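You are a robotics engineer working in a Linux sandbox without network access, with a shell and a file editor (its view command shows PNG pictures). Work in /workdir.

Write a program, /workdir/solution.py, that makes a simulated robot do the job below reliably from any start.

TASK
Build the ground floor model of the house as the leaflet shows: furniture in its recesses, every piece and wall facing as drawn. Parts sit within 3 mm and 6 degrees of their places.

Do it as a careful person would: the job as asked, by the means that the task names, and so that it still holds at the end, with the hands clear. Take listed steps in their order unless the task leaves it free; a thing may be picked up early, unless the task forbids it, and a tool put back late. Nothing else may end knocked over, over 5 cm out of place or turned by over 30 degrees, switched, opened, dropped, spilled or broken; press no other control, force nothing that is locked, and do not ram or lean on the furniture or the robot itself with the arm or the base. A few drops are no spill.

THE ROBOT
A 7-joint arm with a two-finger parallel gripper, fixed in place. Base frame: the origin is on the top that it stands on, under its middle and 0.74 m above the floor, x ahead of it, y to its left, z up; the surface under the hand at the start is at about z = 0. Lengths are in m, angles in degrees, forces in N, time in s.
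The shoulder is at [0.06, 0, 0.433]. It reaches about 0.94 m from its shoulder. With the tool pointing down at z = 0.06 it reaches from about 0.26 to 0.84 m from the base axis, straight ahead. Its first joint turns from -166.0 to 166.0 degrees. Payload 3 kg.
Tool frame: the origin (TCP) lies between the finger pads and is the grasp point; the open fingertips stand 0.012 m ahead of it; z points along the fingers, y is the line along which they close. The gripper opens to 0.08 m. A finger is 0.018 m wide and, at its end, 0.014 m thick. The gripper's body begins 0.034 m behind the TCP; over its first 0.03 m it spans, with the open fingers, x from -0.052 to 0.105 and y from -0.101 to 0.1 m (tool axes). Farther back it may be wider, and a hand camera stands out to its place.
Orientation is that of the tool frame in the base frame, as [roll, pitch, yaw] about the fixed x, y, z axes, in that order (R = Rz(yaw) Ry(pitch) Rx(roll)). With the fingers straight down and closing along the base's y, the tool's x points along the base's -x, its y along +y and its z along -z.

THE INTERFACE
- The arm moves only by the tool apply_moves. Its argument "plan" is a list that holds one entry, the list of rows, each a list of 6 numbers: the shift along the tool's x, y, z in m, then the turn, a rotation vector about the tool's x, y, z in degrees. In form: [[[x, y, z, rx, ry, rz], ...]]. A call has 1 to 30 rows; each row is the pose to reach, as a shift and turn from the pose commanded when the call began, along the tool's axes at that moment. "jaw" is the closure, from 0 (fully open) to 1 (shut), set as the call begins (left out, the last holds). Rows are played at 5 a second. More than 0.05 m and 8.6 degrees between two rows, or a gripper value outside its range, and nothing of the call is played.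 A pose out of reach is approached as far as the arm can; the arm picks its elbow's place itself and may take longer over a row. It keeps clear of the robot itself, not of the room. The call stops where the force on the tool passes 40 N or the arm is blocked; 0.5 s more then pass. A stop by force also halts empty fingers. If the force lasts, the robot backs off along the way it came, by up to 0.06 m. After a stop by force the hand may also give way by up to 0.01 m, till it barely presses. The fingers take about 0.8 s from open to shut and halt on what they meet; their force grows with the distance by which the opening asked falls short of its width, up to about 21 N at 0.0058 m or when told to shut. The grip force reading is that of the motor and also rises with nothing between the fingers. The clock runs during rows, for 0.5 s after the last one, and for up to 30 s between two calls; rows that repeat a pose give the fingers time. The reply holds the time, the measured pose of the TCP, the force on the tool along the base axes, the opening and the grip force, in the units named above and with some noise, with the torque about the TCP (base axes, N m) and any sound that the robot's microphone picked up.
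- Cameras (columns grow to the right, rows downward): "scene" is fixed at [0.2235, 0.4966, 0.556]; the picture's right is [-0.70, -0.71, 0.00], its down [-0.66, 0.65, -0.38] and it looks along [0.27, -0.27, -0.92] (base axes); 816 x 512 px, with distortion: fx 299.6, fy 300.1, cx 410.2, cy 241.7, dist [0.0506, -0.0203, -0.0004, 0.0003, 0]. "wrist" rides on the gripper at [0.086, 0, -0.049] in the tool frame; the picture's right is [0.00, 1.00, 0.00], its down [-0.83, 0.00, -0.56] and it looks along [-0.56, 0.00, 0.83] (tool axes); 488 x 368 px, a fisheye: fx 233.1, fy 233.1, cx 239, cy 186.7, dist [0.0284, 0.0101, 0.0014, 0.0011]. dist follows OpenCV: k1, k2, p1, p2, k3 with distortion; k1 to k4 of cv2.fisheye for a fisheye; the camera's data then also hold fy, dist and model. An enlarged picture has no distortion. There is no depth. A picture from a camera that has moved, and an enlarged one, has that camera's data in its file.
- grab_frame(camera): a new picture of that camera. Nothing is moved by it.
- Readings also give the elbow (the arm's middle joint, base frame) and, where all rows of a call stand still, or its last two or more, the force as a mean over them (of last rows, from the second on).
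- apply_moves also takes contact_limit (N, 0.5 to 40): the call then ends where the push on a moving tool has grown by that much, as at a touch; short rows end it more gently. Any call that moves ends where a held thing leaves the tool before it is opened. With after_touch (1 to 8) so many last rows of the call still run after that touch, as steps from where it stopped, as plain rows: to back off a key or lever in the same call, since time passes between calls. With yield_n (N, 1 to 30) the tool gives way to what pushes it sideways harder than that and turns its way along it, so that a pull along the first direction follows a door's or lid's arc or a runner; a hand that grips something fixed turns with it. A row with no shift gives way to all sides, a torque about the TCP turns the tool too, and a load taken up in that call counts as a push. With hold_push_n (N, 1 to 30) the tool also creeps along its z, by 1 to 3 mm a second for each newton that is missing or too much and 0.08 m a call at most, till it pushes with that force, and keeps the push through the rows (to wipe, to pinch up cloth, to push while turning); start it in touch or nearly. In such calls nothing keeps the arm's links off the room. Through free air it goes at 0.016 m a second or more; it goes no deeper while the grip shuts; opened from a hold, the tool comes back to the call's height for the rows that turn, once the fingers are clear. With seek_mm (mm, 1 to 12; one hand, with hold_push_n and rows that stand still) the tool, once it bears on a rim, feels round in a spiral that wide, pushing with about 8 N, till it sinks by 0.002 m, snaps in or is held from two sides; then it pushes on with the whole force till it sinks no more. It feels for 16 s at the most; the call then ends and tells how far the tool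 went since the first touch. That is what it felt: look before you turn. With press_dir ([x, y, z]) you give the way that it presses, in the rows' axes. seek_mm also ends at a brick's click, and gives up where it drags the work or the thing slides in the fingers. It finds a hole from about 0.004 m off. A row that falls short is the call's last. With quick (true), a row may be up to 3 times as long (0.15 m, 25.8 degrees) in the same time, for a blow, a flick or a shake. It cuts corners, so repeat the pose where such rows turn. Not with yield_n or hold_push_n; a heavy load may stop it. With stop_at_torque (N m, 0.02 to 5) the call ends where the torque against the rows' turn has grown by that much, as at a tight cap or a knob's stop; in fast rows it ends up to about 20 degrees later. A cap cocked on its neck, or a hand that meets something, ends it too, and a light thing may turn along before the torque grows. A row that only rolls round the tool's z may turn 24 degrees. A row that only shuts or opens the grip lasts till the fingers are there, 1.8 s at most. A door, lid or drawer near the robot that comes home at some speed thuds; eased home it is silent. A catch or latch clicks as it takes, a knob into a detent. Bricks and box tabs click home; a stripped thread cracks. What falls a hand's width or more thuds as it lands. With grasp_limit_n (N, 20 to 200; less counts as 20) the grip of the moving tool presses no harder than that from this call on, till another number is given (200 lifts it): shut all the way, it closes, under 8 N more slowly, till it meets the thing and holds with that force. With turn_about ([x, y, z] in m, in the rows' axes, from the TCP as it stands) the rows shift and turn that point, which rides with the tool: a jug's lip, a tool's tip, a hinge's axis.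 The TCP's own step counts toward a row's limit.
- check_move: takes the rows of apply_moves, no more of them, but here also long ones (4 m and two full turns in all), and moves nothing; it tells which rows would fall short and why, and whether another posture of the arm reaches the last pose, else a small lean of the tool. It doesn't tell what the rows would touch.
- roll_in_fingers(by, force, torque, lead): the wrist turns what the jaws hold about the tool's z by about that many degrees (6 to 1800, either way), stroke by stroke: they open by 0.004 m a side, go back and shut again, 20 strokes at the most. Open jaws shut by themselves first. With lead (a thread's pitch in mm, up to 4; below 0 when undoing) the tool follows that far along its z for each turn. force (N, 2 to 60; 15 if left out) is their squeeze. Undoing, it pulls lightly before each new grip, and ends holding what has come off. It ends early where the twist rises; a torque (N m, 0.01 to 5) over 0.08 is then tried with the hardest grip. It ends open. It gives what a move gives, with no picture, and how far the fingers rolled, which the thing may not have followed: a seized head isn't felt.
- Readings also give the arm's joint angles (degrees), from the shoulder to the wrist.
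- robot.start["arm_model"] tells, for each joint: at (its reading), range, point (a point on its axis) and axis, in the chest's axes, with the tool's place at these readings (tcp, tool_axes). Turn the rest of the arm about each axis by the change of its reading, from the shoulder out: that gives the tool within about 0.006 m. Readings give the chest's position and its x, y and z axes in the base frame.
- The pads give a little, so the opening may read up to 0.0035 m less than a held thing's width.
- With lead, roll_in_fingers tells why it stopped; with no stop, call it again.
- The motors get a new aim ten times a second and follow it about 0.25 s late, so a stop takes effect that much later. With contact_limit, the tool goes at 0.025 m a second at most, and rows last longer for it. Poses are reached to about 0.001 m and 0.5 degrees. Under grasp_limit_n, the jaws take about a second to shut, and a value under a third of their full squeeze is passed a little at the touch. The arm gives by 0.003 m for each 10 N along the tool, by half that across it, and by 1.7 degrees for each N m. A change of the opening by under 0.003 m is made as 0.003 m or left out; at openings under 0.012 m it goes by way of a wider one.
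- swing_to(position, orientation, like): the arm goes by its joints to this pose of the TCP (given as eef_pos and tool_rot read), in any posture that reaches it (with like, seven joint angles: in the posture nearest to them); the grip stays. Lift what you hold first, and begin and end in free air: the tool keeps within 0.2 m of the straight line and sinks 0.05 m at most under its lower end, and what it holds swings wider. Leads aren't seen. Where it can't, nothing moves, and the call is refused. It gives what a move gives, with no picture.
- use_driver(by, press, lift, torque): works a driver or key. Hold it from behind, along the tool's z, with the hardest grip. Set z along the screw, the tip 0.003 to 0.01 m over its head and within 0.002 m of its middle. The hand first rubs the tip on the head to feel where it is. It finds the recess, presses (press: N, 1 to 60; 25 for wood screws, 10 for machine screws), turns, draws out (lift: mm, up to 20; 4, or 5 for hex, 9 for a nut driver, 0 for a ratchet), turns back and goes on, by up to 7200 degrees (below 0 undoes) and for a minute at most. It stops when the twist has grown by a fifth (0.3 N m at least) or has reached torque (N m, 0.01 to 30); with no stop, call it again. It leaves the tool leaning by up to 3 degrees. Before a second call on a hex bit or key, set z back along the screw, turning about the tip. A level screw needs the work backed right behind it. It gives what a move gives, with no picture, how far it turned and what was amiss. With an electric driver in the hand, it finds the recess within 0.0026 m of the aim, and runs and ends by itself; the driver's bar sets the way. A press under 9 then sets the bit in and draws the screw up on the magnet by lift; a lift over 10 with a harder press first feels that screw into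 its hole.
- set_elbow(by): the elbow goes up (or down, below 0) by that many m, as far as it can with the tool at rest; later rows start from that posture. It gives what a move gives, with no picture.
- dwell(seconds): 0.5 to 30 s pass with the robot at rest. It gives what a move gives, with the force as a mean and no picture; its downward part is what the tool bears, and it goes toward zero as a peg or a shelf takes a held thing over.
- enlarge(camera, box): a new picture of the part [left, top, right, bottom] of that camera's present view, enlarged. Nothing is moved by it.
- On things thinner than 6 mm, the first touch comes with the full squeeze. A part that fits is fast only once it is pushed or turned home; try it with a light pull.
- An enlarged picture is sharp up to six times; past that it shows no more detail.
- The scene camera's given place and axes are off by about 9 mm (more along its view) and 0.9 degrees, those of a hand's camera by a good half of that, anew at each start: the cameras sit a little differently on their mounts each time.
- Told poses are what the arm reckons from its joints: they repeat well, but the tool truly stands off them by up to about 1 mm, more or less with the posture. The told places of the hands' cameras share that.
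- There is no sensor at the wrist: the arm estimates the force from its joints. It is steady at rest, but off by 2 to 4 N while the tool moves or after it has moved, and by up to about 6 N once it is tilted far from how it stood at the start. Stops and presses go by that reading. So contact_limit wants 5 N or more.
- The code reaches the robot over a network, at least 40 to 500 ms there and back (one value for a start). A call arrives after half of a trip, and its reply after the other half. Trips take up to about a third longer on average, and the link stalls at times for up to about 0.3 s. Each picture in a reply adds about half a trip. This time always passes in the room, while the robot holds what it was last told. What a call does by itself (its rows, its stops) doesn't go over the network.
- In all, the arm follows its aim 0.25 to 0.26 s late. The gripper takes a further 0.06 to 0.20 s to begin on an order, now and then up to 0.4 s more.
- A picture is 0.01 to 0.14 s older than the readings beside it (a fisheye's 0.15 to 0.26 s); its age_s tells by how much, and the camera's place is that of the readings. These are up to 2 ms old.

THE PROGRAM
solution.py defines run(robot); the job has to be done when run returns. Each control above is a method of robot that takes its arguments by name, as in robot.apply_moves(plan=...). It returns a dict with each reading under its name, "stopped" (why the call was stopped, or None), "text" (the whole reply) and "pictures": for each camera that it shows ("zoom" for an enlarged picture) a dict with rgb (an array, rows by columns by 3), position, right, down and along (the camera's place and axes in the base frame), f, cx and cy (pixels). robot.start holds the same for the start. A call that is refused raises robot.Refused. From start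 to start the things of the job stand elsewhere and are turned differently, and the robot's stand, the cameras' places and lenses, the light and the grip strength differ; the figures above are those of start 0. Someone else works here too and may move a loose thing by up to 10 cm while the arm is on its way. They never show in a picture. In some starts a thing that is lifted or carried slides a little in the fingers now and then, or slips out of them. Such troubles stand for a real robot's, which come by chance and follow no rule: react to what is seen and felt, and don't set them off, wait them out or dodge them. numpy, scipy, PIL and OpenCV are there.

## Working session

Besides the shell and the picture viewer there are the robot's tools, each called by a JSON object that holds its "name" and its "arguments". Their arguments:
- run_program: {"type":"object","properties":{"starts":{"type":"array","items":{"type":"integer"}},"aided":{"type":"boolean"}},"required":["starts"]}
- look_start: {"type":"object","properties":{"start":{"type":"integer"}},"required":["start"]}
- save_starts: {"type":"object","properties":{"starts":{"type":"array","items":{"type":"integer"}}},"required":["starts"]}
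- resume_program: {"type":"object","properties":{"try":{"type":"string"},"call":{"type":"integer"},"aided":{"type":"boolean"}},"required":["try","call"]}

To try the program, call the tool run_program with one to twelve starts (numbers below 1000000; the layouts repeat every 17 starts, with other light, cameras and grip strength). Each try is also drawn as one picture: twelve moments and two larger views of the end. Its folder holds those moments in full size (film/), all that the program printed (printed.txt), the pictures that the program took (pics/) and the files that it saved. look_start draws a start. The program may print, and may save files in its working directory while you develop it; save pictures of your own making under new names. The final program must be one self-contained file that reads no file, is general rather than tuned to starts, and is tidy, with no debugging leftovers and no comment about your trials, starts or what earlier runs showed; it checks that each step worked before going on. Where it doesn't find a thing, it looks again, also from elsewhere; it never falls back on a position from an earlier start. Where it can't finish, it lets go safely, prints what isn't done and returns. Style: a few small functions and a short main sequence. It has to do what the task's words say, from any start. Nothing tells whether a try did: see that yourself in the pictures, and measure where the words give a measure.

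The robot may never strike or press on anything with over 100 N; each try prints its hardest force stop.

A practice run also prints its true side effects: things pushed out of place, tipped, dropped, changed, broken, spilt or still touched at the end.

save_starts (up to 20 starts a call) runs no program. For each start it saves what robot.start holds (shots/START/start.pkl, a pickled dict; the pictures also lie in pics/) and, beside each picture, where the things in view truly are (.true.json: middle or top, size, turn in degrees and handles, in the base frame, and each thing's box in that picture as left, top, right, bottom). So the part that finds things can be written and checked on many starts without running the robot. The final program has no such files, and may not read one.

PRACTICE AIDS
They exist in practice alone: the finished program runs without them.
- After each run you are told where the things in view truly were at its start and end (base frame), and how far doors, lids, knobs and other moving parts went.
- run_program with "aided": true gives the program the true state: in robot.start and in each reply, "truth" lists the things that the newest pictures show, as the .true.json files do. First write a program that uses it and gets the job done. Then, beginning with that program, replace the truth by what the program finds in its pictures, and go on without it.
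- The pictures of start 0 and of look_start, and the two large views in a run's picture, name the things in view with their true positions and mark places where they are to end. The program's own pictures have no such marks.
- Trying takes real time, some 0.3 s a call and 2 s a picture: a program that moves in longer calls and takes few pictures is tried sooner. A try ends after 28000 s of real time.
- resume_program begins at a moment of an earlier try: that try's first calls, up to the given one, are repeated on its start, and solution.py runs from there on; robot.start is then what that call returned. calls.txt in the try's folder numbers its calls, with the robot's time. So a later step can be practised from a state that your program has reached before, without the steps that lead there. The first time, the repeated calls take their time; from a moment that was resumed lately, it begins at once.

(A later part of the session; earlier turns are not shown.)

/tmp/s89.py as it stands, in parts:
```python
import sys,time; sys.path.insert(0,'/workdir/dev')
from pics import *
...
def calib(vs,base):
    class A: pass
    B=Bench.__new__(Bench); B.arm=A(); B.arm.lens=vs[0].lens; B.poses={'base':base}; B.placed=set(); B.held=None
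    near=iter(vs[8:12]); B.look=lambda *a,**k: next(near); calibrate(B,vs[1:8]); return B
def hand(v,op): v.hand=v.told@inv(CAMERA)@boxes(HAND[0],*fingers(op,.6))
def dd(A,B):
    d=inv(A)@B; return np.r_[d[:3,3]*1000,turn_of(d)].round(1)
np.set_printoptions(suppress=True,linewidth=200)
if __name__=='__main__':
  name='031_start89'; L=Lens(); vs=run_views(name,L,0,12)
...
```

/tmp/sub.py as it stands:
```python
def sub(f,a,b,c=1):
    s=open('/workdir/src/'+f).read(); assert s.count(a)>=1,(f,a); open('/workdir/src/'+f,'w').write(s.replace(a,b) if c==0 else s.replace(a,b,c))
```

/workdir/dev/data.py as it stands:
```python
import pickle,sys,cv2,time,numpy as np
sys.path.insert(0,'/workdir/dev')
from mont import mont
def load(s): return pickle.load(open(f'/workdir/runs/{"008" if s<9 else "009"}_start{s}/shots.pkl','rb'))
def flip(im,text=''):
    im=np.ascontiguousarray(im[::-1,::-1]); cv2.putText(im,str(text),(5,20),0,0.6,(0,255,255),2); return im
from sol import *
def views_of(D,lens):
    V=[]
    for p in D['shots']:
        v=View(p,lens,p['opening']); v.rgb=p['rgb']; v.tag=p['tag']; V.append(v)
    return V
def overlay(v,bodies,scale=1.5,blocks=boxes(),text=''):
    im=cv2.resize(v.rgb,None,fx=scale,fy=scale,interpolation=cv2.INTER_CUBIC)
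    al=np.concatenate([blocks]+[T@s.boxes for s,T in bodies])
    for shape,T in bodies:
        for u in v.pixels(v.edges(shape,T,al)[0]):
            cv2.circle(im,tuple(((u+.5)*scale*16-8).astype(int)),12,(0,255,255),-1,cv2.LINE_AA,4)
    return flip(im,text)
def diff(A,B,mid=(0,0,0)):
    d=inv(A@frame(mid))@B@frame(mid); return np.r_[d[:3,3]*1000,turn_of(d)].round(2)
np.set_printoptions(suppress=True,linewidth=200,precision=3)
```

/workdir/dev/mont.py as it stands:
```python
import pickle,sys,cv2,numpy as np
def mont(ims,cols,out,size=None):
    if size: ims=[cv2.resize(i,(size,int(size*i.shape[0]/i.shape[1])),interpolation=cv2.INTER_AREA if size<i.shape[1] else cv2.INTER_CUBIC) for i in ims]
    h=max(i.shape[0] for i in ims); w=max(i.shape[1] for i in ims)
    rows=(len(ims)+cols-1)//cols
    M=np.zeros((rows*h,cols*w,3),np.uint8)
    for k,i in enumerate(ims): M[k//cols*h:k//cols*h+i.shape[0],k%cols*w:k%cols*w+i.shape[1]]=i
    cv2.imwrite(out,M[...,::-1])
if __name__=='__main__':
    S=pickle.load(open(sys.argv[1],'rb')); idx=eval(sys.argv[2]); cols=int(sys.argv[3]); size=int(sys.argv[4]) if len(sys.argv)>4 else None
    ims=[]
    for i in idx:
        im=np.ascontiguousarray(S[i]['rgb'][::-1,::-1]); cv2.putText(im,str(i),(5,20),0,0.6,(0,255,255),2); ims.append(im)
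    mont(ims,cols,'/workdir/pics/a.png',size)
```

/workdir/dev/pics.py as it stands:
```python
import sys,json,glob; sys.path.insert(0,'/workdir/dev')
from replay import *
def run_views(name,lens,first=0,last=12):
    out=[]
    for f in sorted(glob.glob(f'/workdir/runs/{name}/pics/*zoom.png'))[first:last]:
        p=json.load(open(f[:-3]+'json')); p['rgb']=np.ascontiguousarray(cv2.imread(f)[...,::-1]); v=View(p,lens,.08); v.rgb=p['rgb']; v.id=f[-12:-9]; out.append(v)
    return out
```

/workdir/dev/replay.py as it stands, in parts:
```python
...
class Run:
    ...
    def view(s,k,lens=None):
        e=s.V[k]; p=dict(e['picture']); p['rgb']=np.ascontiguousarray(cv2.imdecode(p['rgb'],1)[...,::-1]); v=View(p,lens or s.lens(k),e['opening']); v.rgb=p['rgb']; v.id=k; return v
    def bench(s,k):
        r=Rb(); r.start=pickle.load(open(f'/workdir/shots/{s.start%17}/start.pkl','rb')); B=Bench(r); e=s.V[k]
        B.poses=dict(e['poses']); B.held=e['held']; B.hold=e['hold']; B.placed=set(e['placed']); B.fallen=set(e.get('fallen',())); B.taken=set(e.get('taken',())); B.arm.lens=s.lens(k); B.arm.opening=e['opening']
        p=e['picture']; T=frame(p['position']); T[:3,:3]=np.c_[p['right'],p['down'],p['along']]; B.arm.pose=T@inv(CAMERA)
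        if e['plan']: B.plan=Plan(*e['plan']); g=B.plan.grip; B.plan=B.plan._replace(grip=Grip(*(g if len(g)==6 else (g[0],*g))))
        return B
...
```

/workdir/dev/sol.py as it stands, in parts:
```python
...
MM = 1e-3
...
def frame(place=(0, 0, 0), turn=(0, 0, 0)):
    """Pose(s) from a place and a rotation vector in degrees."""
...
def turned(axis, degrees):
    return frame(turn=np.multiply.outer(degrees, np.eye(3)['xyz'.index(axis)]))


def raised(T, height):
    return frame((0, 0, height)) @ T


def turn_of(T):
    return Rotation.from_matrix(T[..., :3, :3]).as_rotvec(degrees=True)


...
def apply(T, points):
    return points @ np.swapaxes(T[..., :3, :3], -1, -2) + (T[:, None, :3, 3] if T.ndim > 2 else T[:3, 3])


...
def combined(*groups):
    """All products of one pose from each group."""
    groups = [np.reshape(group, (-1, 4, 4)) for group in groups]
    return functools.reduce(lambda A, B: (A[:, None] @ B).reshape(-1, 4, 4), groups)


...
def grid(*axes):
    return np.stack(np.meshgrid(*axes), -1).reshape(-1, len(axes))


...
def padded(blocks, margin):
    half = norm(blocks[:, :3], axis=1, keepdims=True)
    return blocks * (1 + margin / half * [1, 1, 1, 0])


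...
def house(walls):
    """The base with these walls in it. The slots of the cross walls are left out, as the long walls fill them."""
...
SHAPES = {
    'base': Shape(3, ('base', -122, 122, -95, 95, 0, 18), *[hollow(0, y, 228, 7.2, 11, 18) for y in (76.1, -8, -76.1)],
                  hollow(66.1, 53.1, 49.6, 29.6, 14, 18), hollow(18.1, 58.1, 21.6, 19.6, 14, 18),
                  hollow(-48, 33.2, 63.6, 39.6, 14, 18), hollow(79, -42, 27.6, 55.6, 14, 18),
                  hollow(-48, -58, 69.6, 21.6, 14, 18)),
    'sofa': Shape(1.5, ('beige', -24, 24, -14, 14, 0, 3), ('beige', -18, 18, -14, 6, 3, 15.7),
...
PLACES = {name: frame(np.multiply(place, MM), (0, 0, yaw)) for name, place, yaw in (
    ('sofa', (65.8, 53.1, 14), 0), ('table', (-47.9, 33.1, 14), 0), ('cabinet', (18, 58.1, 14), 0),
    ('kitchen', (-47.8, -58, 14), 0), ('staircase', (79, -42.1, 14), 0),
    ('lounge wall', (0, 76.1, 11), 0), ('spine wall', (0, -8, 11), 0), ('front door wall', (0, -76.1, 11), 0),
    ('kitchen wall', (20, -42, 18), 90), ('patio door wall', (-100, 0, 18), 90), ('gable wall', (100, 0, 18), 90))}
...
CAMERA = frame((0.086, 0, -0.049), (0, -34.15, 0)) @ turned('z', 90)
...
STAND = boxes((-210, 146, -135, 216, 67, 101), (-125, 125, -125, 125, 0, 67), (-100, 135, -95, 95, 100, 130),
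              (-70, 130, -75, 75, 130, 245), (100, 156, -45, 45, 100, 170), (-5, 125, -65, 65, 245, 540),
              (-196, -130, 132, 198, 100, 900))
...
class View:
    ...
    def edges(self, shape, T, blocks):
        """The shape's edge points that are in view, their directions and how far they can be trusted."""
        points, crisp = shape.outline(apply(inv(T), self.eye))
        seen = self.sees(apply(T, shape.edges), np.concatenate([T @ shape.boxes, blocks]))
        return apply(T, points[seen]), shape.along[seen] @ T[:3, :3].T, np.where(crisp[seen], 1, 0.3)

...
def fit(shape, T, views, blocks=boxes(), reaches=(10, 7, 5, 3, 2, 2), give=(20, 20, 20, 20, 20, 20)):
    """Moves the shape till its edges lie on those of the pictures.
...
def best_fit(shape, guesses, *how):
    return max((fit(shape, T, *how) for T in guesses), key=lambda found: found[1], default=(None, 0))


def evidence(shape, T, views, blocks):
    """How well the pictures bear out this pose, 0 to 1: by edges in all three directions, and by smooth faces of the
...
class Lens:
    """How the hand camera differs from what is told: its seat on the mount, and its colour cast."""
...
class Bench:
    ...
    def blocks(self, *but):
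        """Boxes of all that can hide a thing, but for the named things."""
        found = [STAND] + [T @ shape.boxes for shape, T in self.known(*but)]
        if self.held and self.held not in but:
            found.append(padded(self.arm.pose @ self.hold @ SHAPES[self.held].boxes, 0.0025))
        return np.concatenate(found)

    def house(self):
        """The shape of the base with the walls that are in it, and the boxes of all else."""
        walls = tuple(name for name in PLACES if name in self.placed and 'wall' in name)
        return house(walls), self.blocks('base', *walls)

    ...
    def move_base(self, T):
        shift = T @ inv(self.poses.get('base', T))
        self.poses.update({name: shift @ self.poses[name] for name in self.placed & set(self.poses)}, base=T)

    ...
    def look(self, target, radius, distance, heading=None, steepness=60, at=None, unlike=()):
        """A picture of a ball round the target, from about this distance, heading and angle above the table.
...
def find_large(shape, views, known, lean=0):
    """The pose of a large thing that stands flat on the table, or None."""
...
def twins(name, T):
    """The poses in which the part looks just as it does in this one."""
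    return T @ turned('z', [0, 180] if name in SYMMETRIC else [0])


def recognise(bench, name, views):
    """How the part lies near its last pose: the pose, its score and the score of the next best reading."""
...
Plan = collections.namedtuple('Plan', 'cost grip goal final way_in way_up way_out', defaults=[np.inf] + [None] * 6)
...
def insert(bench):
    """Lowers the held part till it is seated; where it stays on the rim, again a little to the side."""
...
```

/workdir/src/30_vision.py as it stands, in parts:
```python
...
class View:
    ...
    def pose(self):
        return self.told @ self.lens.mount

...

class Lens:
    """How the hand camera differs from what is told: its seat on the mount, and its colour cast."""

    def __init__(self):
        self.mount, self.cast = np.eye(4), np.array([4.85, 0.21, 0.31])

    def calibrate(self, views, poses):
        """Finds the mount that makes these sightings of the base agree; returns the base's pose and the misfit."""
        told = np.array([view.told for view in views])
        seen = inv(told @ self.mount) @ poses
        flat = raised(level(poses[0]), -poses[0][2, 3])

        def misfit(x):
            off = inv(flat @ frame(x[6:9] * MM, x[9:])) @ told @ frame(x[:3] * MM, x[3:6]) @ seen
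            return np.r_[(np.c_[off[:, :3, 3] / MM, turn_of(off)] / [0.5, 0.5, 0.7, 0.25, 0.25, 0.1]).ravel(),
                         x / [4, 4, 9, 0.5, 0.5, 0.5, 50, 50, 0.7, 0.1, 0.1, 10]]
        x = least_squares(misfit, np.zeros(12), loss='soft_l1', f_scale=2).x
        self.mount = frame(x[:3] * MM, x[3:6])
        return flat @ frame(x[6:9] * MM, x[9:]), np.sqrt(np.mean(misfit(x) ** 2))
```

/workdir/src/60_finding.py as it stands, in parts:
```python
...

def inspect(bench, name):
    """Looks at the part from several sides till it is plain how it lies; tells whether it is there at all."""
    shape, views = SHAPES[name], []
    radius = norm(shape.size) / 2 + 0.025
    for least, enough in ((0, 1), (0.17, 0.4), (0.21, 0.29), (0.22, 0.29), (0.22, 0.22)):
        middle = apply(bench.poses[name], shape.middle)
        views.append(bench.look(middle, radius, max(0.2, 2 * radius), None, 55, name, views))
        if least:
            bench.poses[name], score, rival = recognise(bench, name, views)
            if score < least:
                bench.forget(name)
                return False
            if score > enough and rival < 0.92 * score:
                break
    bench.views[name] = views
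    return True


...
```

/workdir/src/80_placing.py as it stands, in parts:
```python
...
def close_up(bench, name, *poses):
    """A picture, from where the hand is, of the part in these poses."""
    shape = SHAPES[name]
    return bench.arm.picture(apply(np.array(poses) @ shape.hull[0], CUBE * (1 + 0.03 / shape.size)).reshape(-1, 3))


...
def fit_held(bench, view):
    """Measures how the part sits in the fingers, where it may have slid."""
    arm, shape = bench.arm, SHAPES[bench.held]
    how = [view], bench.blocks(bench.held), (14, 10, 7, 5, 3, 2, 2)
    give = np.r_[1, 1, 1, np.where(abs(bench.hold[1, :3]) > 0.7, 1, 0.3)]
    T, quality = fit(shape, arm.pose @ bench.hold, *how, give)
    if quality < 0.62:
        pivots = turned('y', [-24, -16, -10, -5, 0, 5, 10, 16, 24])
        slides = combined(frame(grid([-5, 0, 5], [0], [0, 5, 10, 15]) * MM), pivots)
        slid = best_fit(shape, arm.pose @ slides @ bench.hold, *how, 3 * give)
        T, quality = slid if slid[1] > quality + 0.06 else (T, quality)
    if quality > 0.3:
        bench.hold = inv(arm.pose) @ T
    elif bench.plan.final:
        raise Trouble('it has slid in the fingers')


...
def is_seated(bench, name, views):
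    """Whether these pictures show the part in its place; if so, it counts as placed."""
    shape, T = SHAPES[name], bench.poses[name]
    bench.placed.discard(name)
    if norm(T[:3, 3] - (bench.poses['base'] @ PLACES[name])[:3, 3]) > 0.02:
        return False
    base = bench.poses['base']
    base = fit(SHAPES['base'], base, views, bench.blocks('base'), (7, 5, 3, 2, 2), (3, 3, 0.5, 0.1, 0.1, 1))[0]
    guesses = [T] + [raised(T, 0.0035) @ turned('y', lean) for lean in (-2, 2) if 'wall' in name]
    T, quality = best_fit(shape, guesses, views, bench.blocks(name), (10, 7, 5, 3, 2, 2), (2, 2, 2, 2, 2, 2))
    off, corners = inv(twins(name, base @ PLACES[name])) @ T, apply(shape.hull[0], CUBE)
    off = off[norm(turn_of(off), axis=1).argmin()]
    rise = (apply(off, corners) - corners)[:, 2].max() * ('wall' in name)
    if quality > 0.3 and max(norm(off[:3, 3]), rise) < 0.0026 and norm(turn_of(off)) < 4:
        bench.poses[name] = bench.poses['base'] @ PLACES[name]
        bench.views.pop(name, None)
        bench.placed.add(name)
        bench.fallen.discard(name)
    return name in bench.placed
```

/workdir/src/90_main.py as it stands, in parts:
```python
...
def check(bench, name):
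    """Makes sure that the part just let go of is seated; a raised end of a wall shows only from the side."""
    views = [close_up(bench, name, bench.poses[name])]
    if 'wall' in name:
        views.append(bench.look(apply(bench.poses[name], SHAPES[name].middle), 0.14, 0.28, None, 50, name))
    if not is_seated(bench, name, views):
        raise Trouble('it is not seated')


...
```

```bash
cd /workdir && cat > /tmp/se4.py <<'E'
import sys,re,copy; sys.path.insert(0,'/workdir/dev')
from replay import *
def measure(bench,name,views):
    shape,T=SHAPES[name],bench.poses[name]; base=bench.poses['base']; blocks=bench.blocks(name)
    base=fit(SHAPES['base'],base,views,bench.blocks('base'),(7,5,3,2,2),(3,3,.5,.1,.1,1))[0]
    guesses = [T] + [raised(T, 0.0035) @ turned('y', lean) for lean in (-2, 2) if 'wall' in name]
    T1,q=best_fit(shape,guesses,views,blocks,(10,7,5,3,2,2),(2,)*6)
    def rec(T,q):
        off=inv(twins(name,base@PLACES[name]))@T; off=off[norm(turn_of(off),axis=1).argmin()]
        return np.r_[q,evidence(shape,T,views,blocks),off[:3,3]*1000,turn_of(off),sum(len(v.edges(shape,T,blocks)[0]) for v in views)]
    t1=time.process_time()
    P,sc,_=recognise(bench,name,views); r=rec(*fit(shape,P,views,blocks,(2,2),(.1,)*6))
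    return rec(T1,q),sc,r,time.process_time()-t1
if __name__=='__main__':
  out=[]
  for d in sorted(glob.glob('runs/02[3-5]*'))[int(sys.argv[1])::2]:
    R=Run(d[5:])
    for m in re.finditer(r'fit best is_seated (.*) v \[(.*)\] q.*\n(?:  seated (\w+))?',R.text):
        name,ids=m[1],[int(i) for i in m[2].split(',')]
        B=R.bench(ids[-1])
        if name not in B.poses: continue
        if norm(B.poses[name][:3,3]-(B.poses['base']@PLACES[name])[:3,3])>.02: continue
        views=[R.view(i) for i in ids]
        out.append((d[5:],name,ids,m[3],R.V[ids[-1]]['why'],measure(B,name,views)))
        pickle.dump(out,open(f'/tmp/se4_{sys.argv[1]}.pkl','wb'))
E
cat > /tmp/s89b.py <<'E'
import sys; sys.path.insert(0,'/tmp')
from s89 import *
from se4 import measure
L=Lens(); L.mount,L.cast,base0=pickle.load(open('/tmp/c89.pkl','rb'))
allv={v.id:v for v in run_views('031_start89',L,0,200)}
R=Run('024_start1'); B=R.bench(30); B.arm.lens=L; B.held=None; B.fallen=set()
for ids,names in ((['163'],['sofa','table']),(['546','551'],list(PLACES))):
    B.poses={'base':base0,'long board':frame((5,5,0)),'cross board':frame((5,5,0))}; B.poses.update({n:base0@PLACES[n] for n in names}); B.placed=set(names)
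    views=[allv[i] for i in ids]
    for v in views: hand(v,.063 if len(ids)==1 else .013)
    if len(ids)>1:
        sh,bl=B.house(); T,q=best_fit(sh,base0@frame(grid(*[[0,-.006,.006]]*2,[0])),views,bl,(14,10,7,5,3,2),(5,5,.5,.1,.1,2)); B.move_base(T); print(q,dd(base0,T))
    for n in names[1:] if len(ids)==1 else names: print(ids,n,*[np.round(x,2) for x in measure(B,n,views)])
E
export OMP_NUM_THREADS=1 OPENBLAS_NUM_THREADS=1; python3 /tmp/s89b.py; (timeout 540 python3 /tmp/se4.py 0 & timeout 540 python3 /tmp/se4.py 1; wait); cat > /tmp/se5.py <<'E'
import pickle,numpy as np,collections
from numpy.linalg import norm
np.set_printoptions(suppress=True,linewidth=220,precision=2)
D=sum([pickle.load(open(f'/tmp/se4_{i}.pkl','rb')) for i in (0,1)],[])
print(len(D),np.mean([d[5][3] for d in D],0))
E=collections.defaultdict(list)
for d in D:
    n,sc,r=d[5][:3]
    rr=r[0]*r[1]/(n[0]*n[1]); re=sc/n[1]
    if d[3]=='True': E[(d[1],d[4])].append((n[0],n[1],rr,re))
    if rr>1.5 or re>1.5 or d[3]!='True': print(d[:5],n,'|',r,'%.2f %.2f'%(rr,re))
for k,v in sorted(E.items()): v=np.array(v); print(k,len(v),'q',np.percentile(v[:,0],[0,50]),'ev',np.percentile(v[:,1],[0,50]),'ratio',np.percentile(v[:,2],[50,100]),'ev ratio',np.percentile(v[:,3],[50,100]))
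E
python3 /tmp/se5.py
```

```text
['163'] table [  0.4    0.13  -0.26  -0.13   1.17  -2.7    0.42   0.   162.  ] 0.32 [  0.7    0.32   0.42 -16.67   5.39  -8.28  -1.08   0.14 162.  ] 0.71
0.6703557306470569 [ 0.7 -0.2  0.5 -0.   0.   0.2]
['546', '551'] sofa [  0.69   0.29  -0.06   0.6    0.82   2.    -0.67   0.04 608.  ] 0.29 [  0.7    0.29   0.01   0.82   0.8    2.62  -0.99   0.1  608.  ] 1.28
['546', '551'] table [  0.53   0.17   0.27  -0.88   1.61   2.61  -0.06  -0.16 536.  ] 0.28 [  0.78   0.27  -0.11  -9.47   3.55  -7.71   0.69   0.02 503.  ] 1.07
['546', '551'] cabinet [  0.65   0.24   0.11  -0.57   0.82  -0.14  -0.49   0.8  626.  ] 0.24 [  0.65   0.24   0.13  -0.53   0.87  -0.08  -0.57   1.09 626.  ] 1.15
['546', '551'] kitchen [  0.76   0.34  -1.07  -1.47   0.87  -1.95   1.    -0.11 591.  ] 0.34 [  0.75   0.34  -1.4   -2.45   1.04  -3.78   1.51  -0.37 586.  ] 1.21
['546', '551'] staircase [  0.73   0.22  -0.12  -0.42   0.57   0.03  -0.61  -0.69 636.  ] 0.21 [  0.72   0.21   0.1   -0.43   0.59   0.03  -1.08  -1.   629.  ] 1.41
['546', '551'] lounge wall [  0.79   0.35   0.13  -0.37   0.    -0.03   0.04   0.18 511.  ] 0.35 [  0.79   0.35   0.12  -0.42   0.01  -0.07   0.05   0.19 511.  ] 1.25
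['546', '551'] spine wall [  0.72   0.25   0.31   0.13   0.28   0.34  -0.08   0.02 561.  ] 0.26 [  0.71   0.26   0.7   -0.02   0.24   0.19   0.08   0.02 556.  ] 1.26
['546', '551'] front door wall [  0.78   0.26   0.32   0.51  -0.29   0.04   0.06   0.08 634.  ] 0.26 [  0.78   0.26   0.31   0.53  -0.35   0.06   0.04   0.09 634.  ] 1.34
['546', '551'] kitchen wall [  0.69   0.25   0.33   0.67  -0.58   0.99  -0.16   0.23 378.  ] 0.25 [  0.69   0.25   0.39   0.8   -0.58   1.13  -0.21   0.22 378.  ] 1.09
['546', '551'] patio door wall [  0.72   0.23   0.17   0.96  -1.17   0.49  -0.06   0.08 473.  ] 0.23 [  0.73   0.23   0.23   1.31  -1.2    0.83  -0.04   0.09 471.  ] 1.18
['546', '551'] gable wall [  0.79   0.33   0.45  -0.97  -0.54  -0.43  -0.04   0.08 486.  ] 0.33 [  0.79   0.33   0.45  -0.98  -0.54  -0.44  -0.03   0.08 486.  ] 1.19
537 1.105603179383613
('024_start15', 'lounge wall', [68, 69], 'False', 'inspect') [  0.75   0.45   0.82  -0.19   4.24   4.64  -1.45   0.24 690.  ] | [  0.82   0.47   1.05  -0.11   3.97   4.58  -1.74   0.11 685.  ] 1.15 1.06
('024_start15', 'lounge wall', [109, 110], 'True', 'review') [  0.42   0.19  -0.39   2.29  -1.32   1.58  -0.56  -0.49 634.  ] | [  0.68   0.33  -0.64   1.37   6.53   8.65  -0.17  -0.04 747.  ] 2.84 1.78
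('024_start15', 'lounge wall', [138, 139], 'False', 'review') [  0.63   0.26  -1.14   0.67  -0.68   0.07   1.66  -0.13 551.  ] | [  0.63   0.26  -1.18   0.66  -0.7    0.05   1.69  -0.12 552.  ] 1.00 1.00
('024_start15', 'patio door wall', [138, 139], 'False', 'review') [  0.75   0.25   0.28   0.13   1.4    0.21  -0.01   0.08 495.  ] | [  0.74   0.25   0.32   0.13   1.3    0.21  -0.12   0.08 495.  ] 1.01 1.01
('024_start3', 'lounge wall', [50, 51, 52], 'False', 'inspect') [   0.5     0.28    0.75    0.78    6.21    9.9    -0.36    0.09 1071.  ] | [  0.67   0.34   0.49  -8.18  62.8    0.27 179.32  15.18 950.  ] 1.63 1.24
('024_start3', 'spine wall', [119, 120], 'False', 'review') [  0.69   0.23  -0.15   0.07   4.03   0.02  -1.09  -0.05 621.  ] | [  0.69   0.25  -1.05  -0.05   2.33  -0.11   0.02  -0.04 615.  ] 1.06 1.06
('024_start8', 'sofa', [73, 74], 'False', 'review') [  0.72   0.22   0.27   0.58   2.6    3.2   -1.11  -0.46 537.  ] | [  0.73   0.24   0.3    1.05   2.28   4.45  -1.03  -0.32 535.  ] 1.12 1.11
('025_start3', 'spine wall', [101, 102], 'False', 'review') [  0.66   0.29   0.19   0.65   1.9    0.6   -0.83  -0.03 602.  ] | [  0.65   0.28   0.02   0.79   1.42   0.71  -0.11   0.03 606.  ] 0.95 0.96
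('025_start9', 'lounge wall', [49, 50], 'False', 'inspect') [  0.81   0.5    1.57   2.2    7.59  16.92  -0.16   0.25 790.  ] | [  0.81   0.5    1.56   2.27   7.61  17.    -0.16   0.26 790.  ] 1.00 1.00
('024_start1', 'lounge wall', [126, 127], 'True', 'review') [  0.37   0.1    0.54  -1.1    0.15   0.95   0.21   0.09 623.  ] | [  0.82   0.27   0.78   0.3    1.66   8.17  -0.11  -0.02 611.  ] 6.06 2.70
('024_start2', 'kitchen', [42], 'False', 'check') [  0.72   0.51   6.3   -0.15   2.47   0.59  -3.32  -0.54 273.  ] | [  0.77   0.54   6.88  -0.18   2.69   0.51  -3.66  -0.53 273.  ] 1.14 1.07
('024_start2', 'kitchen', [43, 44], 'False', 'inspect') [  0.36   0.13   0.16   0.45   1.1    0.26  -1.62   0.93 827.  ] | [  0.63   0.43   8.94  -0.68   3.43  -0.07  -4.08  -0.62 890.  ] 5.61 3.18
('024_start2', 'front door wall', [88, 89], 'False', 'check') [  0.79   0.37  -0.94   0.56   2.98   0.3    1.71  -0.05 903.  ] | [  0.79   0.37  -0.93   0.56   2.97   0.3    1.71  -0.05 903.  ] 1.00 1.00
('024_start2', 'front door wall', [90, 91, 92], 'False', 'inspect') [   0.73    0.31   -0.84    0.59    3.66   -0.13    1.78   -0.04 1351.  ] | [   0.73    0.31   -0.79    0.48    3.65   -0.25    1.74   -0.03 1351.  ] 1.00 1.00
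('024_start2', 'lounge wall', [117, 118], 'False', 'review') [  0.41   0.21   1.3   -2.49   2.53  -0.84  -1.28   0.48 729.  ] | [  0.6    0.3   -0.31  -0.97   6.95   9.32   0.16  -0.04 719.  ] 2.08 1.41
('024_start2', 'sofa', [117, 118], 'True', 'review') [  0.61   0.13   0.47  -1.17   0.43  -0.86   0.06   0.26 512.  ] | [   0.45    0.22    0.88  -29.74   23.69   -4.56 -154.46  -89.79  516.  ] 1.23 1.67
('024_start2', 'lounge wall', [119, 120, 121, 122, 123], 'False', 'inspect') [   0.54    0.31   -0.35   -0.99    8.24    7.06   -0.01    0.09 1960.  ] | [   0.54    0.31   -0.35   -0.99    8.25    7.07   -0.02    0.09 1960.  ] 1.00 1.00
('024_start2', 'kitchen wall', [177, 178], 'False', 'review') [  0.8    0.38   0.13   1.26   0.47   0.38   0.08  -0.09 314.  ] | [  0.8    0.38   0.09   1.32   0.59   0.45   0.08  -0.07 315.  ] 1.00 1.00
('025_start16', 'sofa', [28], 'False', 'check') [  0.68   0.46  -1.21   0.05   2.63  -0.1   -0.21   0.26 333.  ] | [  0.7    0.5    0.12   0.04   1.35   0.11   0.42   0.24 332.  ] 1.11 1.09
('025_start16', 'gable wall', [147, 148], 'False', 'check') [  0.79   0.51   0.58  -0.48   4.36  -0.11   0.21   0.63 536.  ] | [   0.81    0.56    0.39    1.28    5.46   -0.36    2.65 -179.44  473.  ] 1.12 1.09
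('cabinet', 'check') 15 q [0.7 0.8] ev [0.48 0.53] ratio [1.   1.15] ev ratio [1.   1.08]
('cabinet', 'review') 41 q [0.6  0.72] ev [0.15 0.26] ratio [1.   1.12] ev ratio [1.   1.05]
('front door wall', 'check') 14 q [0.77 0.82] ev [0.28 0.38] ratio [1.   1.01] ev ratio [1.   1.01]
('front door wall', 'review') 28 q [0.51 0.79] ev [0.1  0.28] ratio [1.   1.01] ev ratio [1.   1.01]
('gable wall', 'check') 10 q [0.77 0.81] ev [0.31 0.45] ratio [1. 1.] ev ratio [1. 1.]
('gable wall', 'inspect') 2 q [0.82 0.82] ev [0.4  0.45] ratio [0.99 1.  ] ev ratio [0.99 1.  ]
('gable wall', 'review') 14 q [0.78 0.82] ev [0.23 0.29] ratio [1.   1.13] ev ratio [1.   1.09]
('kitchen', 'check') 15 q [0.7  0.78] ev [0.42 0.54] ratio [1.   1.02] ev ratio [1.   1.01]
('kitchen', 'review') 41 q [0.64 0.77] ev [0.23 0.32] ratio [1.   1.05] ev ratio [1.   1.15]
('kitchen wall', 'check') 14 q [0.76 0.82] ev [0.38 0.43] ratio [1.   1.03] ev ratio [1.   1.01]
('kitchen wall', 'inspect') 1 q [0.8 0.8] ev [0.44 0.44] ratio [1. 1.] ev ratio [1. 1.]
('kitchen wall', 'review') 26 q [0.69 0.77] ev [0.22 0.29] ratio [1.  1.2] ev ratio [1.  1.1]
('lounge wall', 'check') 16 q [0.76 0.83] ev [0.38 0.44] ratio [1.   1.01] ev ratio [1.   1.01]
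('lounge wall', 'review') 35 q [0.37 0.82] ev [0.1  0.31] ratio [1.   6.06] ev ratio [1.  2.7]
('patio door wall', 'check') 11 q [0.74 0.79] ev [0.26 0.31] ratio [1.   1.01] ev ratio [1.   1.01]
('patio door wall', 'inspect') 2 q [0.69 0.73] ev [0.33 0.36] ratio [1. 1.] ev ratio [1. 1.]
('patio door wall', 'review') 21 q [0.72 0.79] ev [0.23 0.28] ratio [1.   1.03] ev ratio [1.   1.07]
('sofa', 'check') 14 q [0.56 0.66] ev [0.31 0.47] ratio [1.01 1.17] ev ratio [1.   1.07]
('sofa', 'inspect') 2 q [0.6  0.63] ev [0.41 0.44] ratio [1. 1.] ev ratio [1. 1.]
('sofa', 'review') 41 q [0.46 0.7 ] ev [0.13 0.26] ratio [1.   1.44] ev ratio [1.   1.67]
('spine wall', 'check') 14 q [0.74 0.81] ev [0.42 0.49] ratio [1. 1.] ev ratio [1. 1.]
('spine wall', 'inspect') 2 q [0.73 0.74] ev [0.29 0.3 ] ratio [1. 1.] ev ratio [1. 1.]
('spine wall', 'review') 29 q [0.55 0.79] ev [0.17 0.31] ratio [1.   1.02] ev ratio [1.   1.02]
('staircase', 'check') 15 q [0.74 0.8 ] ev [0.4  0.55] ratio [1.   1.03] ev ratio [1.   1.02]
('staircase', 'review') 41 q [0.41 0.7 ] ev [0.12 0.31] ratio [1.   1.12] ev ratio [1.  1.1]
('table', 'check') 15 q [0.6  0.73] ev [0.41 0.5 ] ratio [1.01 1.29] ev ratio [1.   1.18]
('table', 'review') 41 q [0.65 0.74] ev [0.21 0.31] ratio [1.01 1.29] ev ratio [1.01 1.18]
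```

```bash
cd /workdir && cat /tmp/sub.py && cat > /tmp/ed.py <<'E'
import sys; sys.path.insert(0,'/tmp')
from sub import sub
sub('30_vision.py','''class Lens:
''','''def likeliest(shape, fits, views, blocks, odds):
    """Of these fits, the one that edges and paint bear out best; the first is favoured by these odds."""
    merits = [quality * evidence(shape, T, views, blocks) for T, quality in fits]
    merits[0] *= odds
    return fits[np.argmax(merits)]


class Lens:
''')
sub('80_placing.py','''    arm, shape = bench.arm, SHAPES[bench.held]
    how = [view], bench.blocks(bench.held), (14, 10, 7, 5, 3, 2, 2)
''','''    arm, shape, blocks = bench.arm, SHAPES[bench.held], bench.blocks(bench.held)
    how = [view], blocks, (14, 10, 7, 5, 3, 2, 2)
''')
sub('80_placing.py','''        slid = best_fit(shape, arm.pose @ slides @ bench.hold, *how, 3 * give)
        T, quality = slid if slid[1] > quality + 0.06 else (T, quality)
''','''        slid = [fit(shape, guess, *how, 3 * give) for guess in arm.pose @ slides @ bench.hold]
        T, quality = likeliest(shape, [(T, quality), *slid], [view], blocks, 1.15)
''')
sub('80_placing.py','''    base = bench.poses['base']
    base = fit(SHAPES['base'], base, views''','''    base, blocks = bench.poses['base'], bench.blocks(name)
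    base = fit(SHAPES['base'], base, views''')
sub('80_placing.py','''    T, quality = best_fit(shape, guesses, views, bench.blocks(name), (10, 7, 5, 3, 2, 2), (2, 2, 2, 2, 2, 2))
''','''    expected = best_fit(shape, guesses, views, blocks, (10, 7, 5, 3, 2, 2), (2, 2, 2, 2, 2, 2))
    unbiased = fit(shape, recognise(bench, name, views)[0], views, blocks, (2, 2))
    T, quality = likeliest(shape, [expected, unbiased], views, blocks, 1.7)
''')
sub('60_finding.py','''def inspect(bench, name):
    """Looks at the part from several sides till it is plain how it lies; tells whether it is there at all."""
    shape, views = SHAPES[name], []
    radius = norm(shape.size) / 2 + 0.025
    for least, enough in ((0, 1), (0.17, 0.4), (0.21, 0.29), (0.22, 0.29), (0.22, 0.22)):
        middle = apply(bench.poses[name], shape.middle)
        views.append(bench.look(middle, radius, max(0.2, 2 * radius), None, 55, name, views))
''','''def look_at(bench, name, views, steepness=55):
    """A close picture of the part, from another side than these views."""
    middle, radius = apply(bench.poses[name], SHAPES[name].middle), norm(SHAPES[name].size) / 2 + 0.025
    return bench.look(middle, radius, max(0.2, 2 * radius), None, steepness, name, views)


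def inspect(bench, name):
    """Looks at the part from several sides till it is plain how it lies; tells whether it is there at all."""
    views = []
    for least, enough in ((0, 1), (0.17, 0.4), (0.21, 0.29), (0.22, 0.29), (0.22, 0.22)):
        views.append(look_at(bench, name, views))
''')
sub('90_main.py','''    """Makes sure that the part just let go of is seated; a raised end of a wall shows only from the side."""
    views = [close_up(bench, name, bench.poses[name])]
    if 'wall' in name:
        views.append(bench.look(apply(bench.poses[name], SHAPES[name].middle), 0.14, 0.28, None, 50, name))
    if not is_seated(bench, name, views):
''','''    """Makes sure that the part just let go of is seated; a raised end shows only from the side."""
    view = close_up(bench, name, bench.poses[name])
    if not is_seated(bench, name, [view, look_at(bench, name, [view], 50)]):
''')
E
python3 /tmp/ed.py && ./build && cat > /tmp/s89c.py <<'E'
import sys; sys.path.insert(0,'/tmp')
from s89 import *
L=Lens(); L.mount,L.cast,base0=pickle.load(open('/tmp/c89.pkl','rb'))
allv={v.id:v for v in run_views('031_start89',L,0,200)}
R=Run('024_start1'); B=R.bench(30); B.arm.lens=L; B.held=None; B.fallen=set()
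for ids,names in ((['163'],['sofa','table']),(['546','551'],list(PLACES))):
    B.poses={'base':base0,'long board':frame((5,5,0)),'cross board':frame((5,5,0))}; B.poses.update({n:base0@PLACES[n] for n in names}); B.placed=set(names)
    views=[allv[i] for i in ids]
    for v in views: hand(v,.063 if len(ids)==1 else .013)
    if len(ids)>1:
        sh,bl=B.house(); T,q=best_fit(sh,base0@frame(grid(*[[0,-.006,.006]]*2,[0])),views,bl,(14,10,7,5,3,2),(5,5,.5,.1,.1,2)); B.move_base(T)
    print(ids,[(n,is_seated(B,n,views)) for n in (names[1:] if len(ids)==1 else names)])
v=allv['153']; hand(v,.056); B.poses={'base':base0,'sofa':base0@PLACES['sofa']}; B.held='table'; B.arm.pose=v.told@inv(CAMERA); B.plan=Plan(final=True)
P=base0@PLACES['table']
for dz in (0,.001,.002,.003):
  for dy in (-.002,0,.002):
    B.hold=inv(B.arm.pose)@P@frame((-.0011,-.0017+dy,.077+dz)); fit_held(B,v); print(dz,dy,dd(P,B.arm.pose@B.hold))
E
python3 /tmp/s89c.py
```

```text
def sub(f,a,b,c=1):
    s=open('/workdir/src/'+f).read(); assert s.count(a)>=1,(f,a); open('/workdir/src/'+f,'w').write(s.replace(a,b) if c==0 else s.replace(a,b,c))
['163'] [('table', False)]
['546', '551'] [('sofa', True), ('table', False), ('cabinet', True), ('kitchen', True), ('staircase', True), ('lounge wall', True), ('spine wall', True), ('front door wall', True), ('kitchen wall', True), ('patio door wall', True), ('gable wall', True)]
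0 -0.002 [-1.2 -1.5 77.1 -1.9 -0.2  0.2]
0 0 [-1.2 -1.3 77.1 -1.1 -0.1  0.1]
0 0.002 [-1.2 -0.9 76.9 -0.9 -0.1  0.1]
0.001 -0.002 [-1.2 -1.5 77.1 -1.9 -0.2  0.2]
0.001 0 [-1.2 -1.4 77.3 -1.1 -0.1  0.1]
0.001 0.002 [-1.2 -1.1 77.1 -0.9 -0.1  0. ]
0.002 -0.002 [-1.2 -1.5 77.1 -1.9 -0.2  0.2]
0.002 0 [-1.1 -1.5 77.4 -1.1 -0.1  0. ]
0.002 0.002 [-1.2 -1.2 77.2 -0.9 -0.   0. ]
0.003 -0.002 [-1.2 -1.5 77.1 -1.9 -0.2  0.2]
0.003 0 [-1.2 -1.6 77.1 -2.1 -0.2  0.2]
0.003 0.002 [-1.2 -1.3 77.4 -0.9 -0.   0. ]
```

```bash
cd /workdir && cat runs/031_start87/printed.txt; echo; cat runs/031_start103/printed.txt; echo; cat runs/028_start86/printed.txt; cat dev/zs.py; python3 dev/zs.py 031_start87 22 62 8 200
```

```text
sofa: the arm was stopped on its way
sofa: it has slipped out of the fingers
kitchen: it does not go in
lounge wall: the hand is empty
lounge wall: it has slipped out of the fingers
The ground floor is built.

sofa: the arm was stopped on its way
sofa: it has slipped out of the fingers
cabinet: it could not be picked up
kitchen: the arm was stopped on its way
kitchen: it has slipped out of the fingers
The ground floor is built.

cabinet: it could not be picked up
The ground floor is built.
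import sys; sys.path.insert(0,'/workdir/dev')
import cv2,numpy as np,glob
from mont import mont
run,a,b,cols,size=sys.argv[1],*map(int,sys.argv[2:6]); ims=[]
for f in sorted(glob.glob(f'/workdir/runs/{run}/pics/*zoom.png'),key=lambda f:int(f.split('/')[-1].split('_')[0])):
    k=int(f.split('/')[-1].split('_')[0])
    if a<=k<=b:
        im=cv2.resize(cv2.imread(f)[...,::-1],(size,size),interpolation=cv2.INTER_AREA); cv2.putText(im,str(k),(3,16),0,.55,(0,255,255),2); ims.append(im)
mont(ims,cols,'/workdir/pics/a.png')
```

View /workdir/pics/a.png

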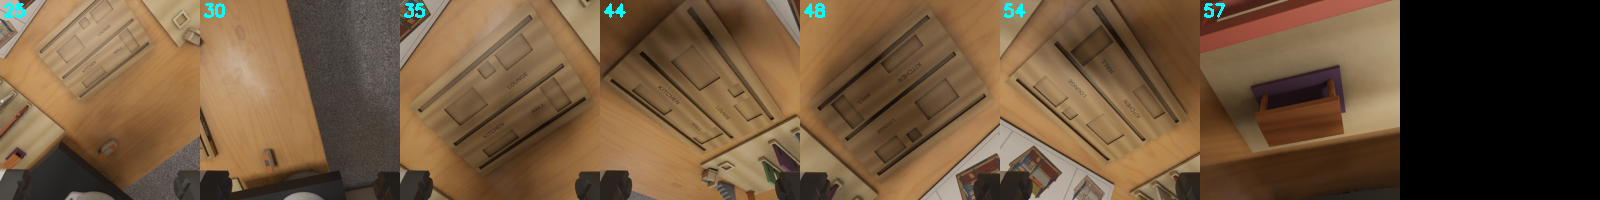

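```bash
cd /workdir && python3 dev/zs.py 031_start87 195 400 9 170
```

```text
(no output)
```

View /workdir/pics/a.png

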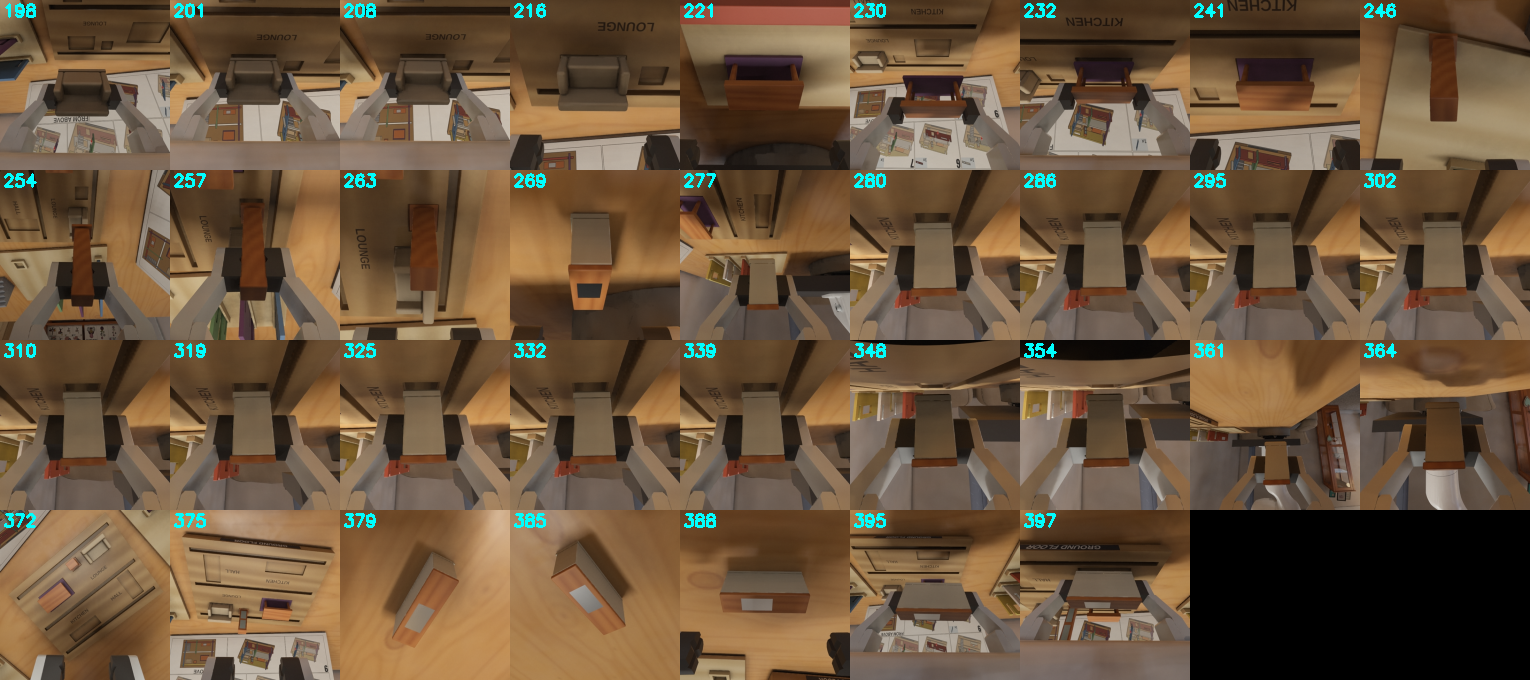

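```bash
cd /workdir && cat > /tmp/s87.py <<'E'
import sys; sys.path.insert(0,'/tmp')
from s89 import *
name='031_start87'; L=Lens(); vs=run_views(name,L,0,12)
base=find_large(SHAPES['base'],vs[:1],[]); B=calib(vs,base); base0=B.poses['base']
allv={v.id:v for v in run_views(name,L,0,80)}
sh=SHAPES['kitchen']; P=base0@PLACES['kitchen']; ims=[]
for i in ('277','280','286','295','339','348','354'):
    v=allv[i]; hand(v,.019); tool=v.told@inv(CAMERA)
    print(i,'tool in place',((inv(P)@tool)[:3,3]*1000).round(1),'z',(inv(P)@tool)[:3,2].round(3),'eye',apply(inv(P),v.eye).round(3))
    if i=='277': hold=inv(tool)@raised(P,.08)
    give=np.r_[1,1,1,np.where(abs(hold[1,:3])>.7,1,.3)]; how=[v],STAND,(14,10,7,5,3,2,2)
    T,q=fit(sh,tool@hold,*how,give); print('   first q %.2f ev %.2f'%(q,evidence(sh,T,[v],STAND)),dd(P,T),'step',dd(tool@hold,T))
    slides=combined(frame(grid([-5,0,5],[0],[0,5,10,15])*MM),turned('y',[-24,-16,-10,-5,0,5,10,16,24]))
    F=[fit(sh,g,*how,3*give) for g in tool@slides@hold]
    for nm,key in (('q',lambda f:f[1]),('qe',lambda f:f[1]*evidence(sh,f[0],[v],STAND))):
        T2,q2=max(F,key=key); print('   best by',nm,'q %.2f ev %.2f'%(q2,evidence(sh,T2,[v],STAND)),dd(P,T2),'step',dd(tool@hold,T2))
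    hold=inv(tool)@T
    Bs,q=fit(SHAPES['base'],base0,[v],np.r_[STAND,padded(T@sh.boxes,.0025)],(10,7,5,3,2,2),(3,3,.1,.02,.02,1)); print('   base q %.2f'%q,dd(base0,Bs))
    if i in('280','339','348'): ims.append(cv2.resize(overlay(v,[(sh,T),(SHAPES['base'],Bs)],1.5,text=i),(520,520),interpolation=cv2.INTER_AREA))
mont(ims,3,'pics/a.png')
E
python3 /tmp/s87.py
```

```text
277 tool in place [ 18.7   0.1 103.3] z [-0.387  0.003 -0.922] eye [0.115 0.002 0.108]
   first q 0.58 ev 0.42 [-0.3  0.8 80.2  0.1  0.1  0. ] step [-0.3  0.8  0.2  0.1  0.1  0. ]
   best by q q 0.80 ev 0.47 [-1.   1.2 81.8  0.8  3.2 -0.1] step [-1.   1.2  1.8  0.8  3.2 -0.1]
   best by qe q 0.70 ev 0.56 [-0.4  1.2 80.7  0.9  0.9  0. ] step [-0.4  1.2  0.7  0.9  0.9  0. ]
   base q 0.68 [0.6 0.1 0.  0.  0.  0.1]
280 tool in place [19.4 -0.6 31.9] z [-0.337 -0.009 -0.942] eye [0.116 0.002 0.042]
   first q 0.49 ev 0.37 [ 0.5 -0.2  8.2 -0.5 -2.5  0.2] step [-1.   0.   0.4  0.1  0.4  0. ]
   best by q q 0.73 ev 0.39 [ 6.3  0.8  5.8  0.3 -1.7  0.2] step [ 4.7  1.  -2.4  0.8  1.2  0. ]
   best by qe q 0.67 ev 0.58 [-0.3  0.4  8.   0.4 -2.8  0.1] step [-1.9  0.7  0.2  1.   0.2 -0.1]
   base q 0.63 [ 0.2  0.3  0.1 -0.   0.  -0.1]
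286 tool in place [19.6 -0.4 30.8] z [-0.329 -0.01  -0.944] eye [0.116 0.002 0.041]
   first q 0.55 ev 0.43 [ 0.4 -0.1  7.1 -0.4 -2.5  0.2] step [-0.5 -0.   0.2  0.1  0.5  0. ]
   best by q q 0.74 ev 0.42 [ 1.9  0.3  4.3  0.3 -2.2  0.3] step [ 0.9  0.4 -2.7  0.8  0.8  0. ]
   best by qe q 0.72 ev 0.56 [ 0.4  0.6  5.3  0.4 -5.6  0.2] step [-0.6  0.7 -1.6  1.  -2.6 -0. ]
   base q 0.63 [ 0.4  0.2  0.1 -0.   0.  -0.1]
295 tool in place [20.3 -0.1 31.7] z [-0.338 -0.018 -0.941] eye [0.117 0.003 0.041]
   first q 0.58 ev 0.38 [ 0.7 -0.   8.4 -0.7 -1.6  0.3] step [-0.2  0.   0.2  0.2  0.3  0. ]
   best by q q 0.79 ev 0.63 [  7.6   0.3  -1.2  -0.1 -21.4   0.7] step [  6.4   0.5  -9.6   0.7 -19.4   0.3]
   best by qe q 0.79 ev 0.63 [  7.6   0.3  -1.2  -0.1 -21.4   0.7] step [  6.4   0.5  -9.6   0.7 -19.4   0.3]
   base q 0.58 [ 0.1  0.2  0.1 -0.   0.  -0.2]
339 tool in place [22.5 -0.7 32.9] z [-0.34  -0.017 -0.94 ] eye [0.119 0.002 0.042]
   first q 0.48 ev 0.37 [ 2.2 -0.3  9.1 -0.6 -0.9  0.3] step [-0.6  0.3 -0.5  0.1  0.6  0. ]
   best by q q 0.83 ev 0.64 [  7.9  -0.2  -1.1   0.1 -21.5   0.7] step [  4.8   0.5 -10.9   0.7 -20.    0.3]
   best by qe q 0.83 ev 0.64 [  7.9  -0.2  -1.1   0.1 -21.5   0.7] step [  4.8   0.5 -10.9   0.7 -20.    0.3]
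   base q 0.57 [ 0.1 -0.1  0.1 -0.   0.  -0.2]
348 tool in place [26.4  0.1 36.9] z [-0.664 -0.02  -0.748] eye [0.119 0.002 0.01 ]
   first q 0.60 ev 0.41 [-1.3  0.7 22.1 -0.8 20.7 -0.1] step [ 0.   0.2 -0.1  0.2 -0.1  0. ]
   best by q q 0.70 ev 0.53 [-1.7  1.  20.1 -0.1 17.1 -0.2] step [ 0.4  0.5 -2.2  0.9 -3.7 -0.1]
   best by qe q 0.70 ev 0.53 [-1.7  1.  20.1 -0.1 17.1 -0.2] step [ 0.4  0.5 -2.2  0.9 -3.7 -0.1]
   base q 0.72 [-1.2  0.2  0.1 -0.   0.   0.4]
354 tool in place [25.2 -0.5 36.3] z [-0.673 -0.025 -0.739] eye [0.118 0.002 0.008]
   first q 0.62 ev 0.45 [-2.7 -0.  21.8 -0.7 21.4  0.5] step [ 0.   0.  -0.1  0.1 -0.1 -0. ]
   best by q q 0.73 ev 0.23 [-2.1 -0.1 17.7 -0.2 20.2  0.3] step [ 2.1  0.  -3.7  0.6 -1.3 -0.1]
   best by qe q 0.73 ev 0.58 [-4.   0.1 21.4 -0.2 19.8  0.3] step [-1.1  0.2 -1.   0.7 -1.7 -0. ]
   base q 0.64 [-1.4 -0.4  0.2 -0.   0.   0. ]
```

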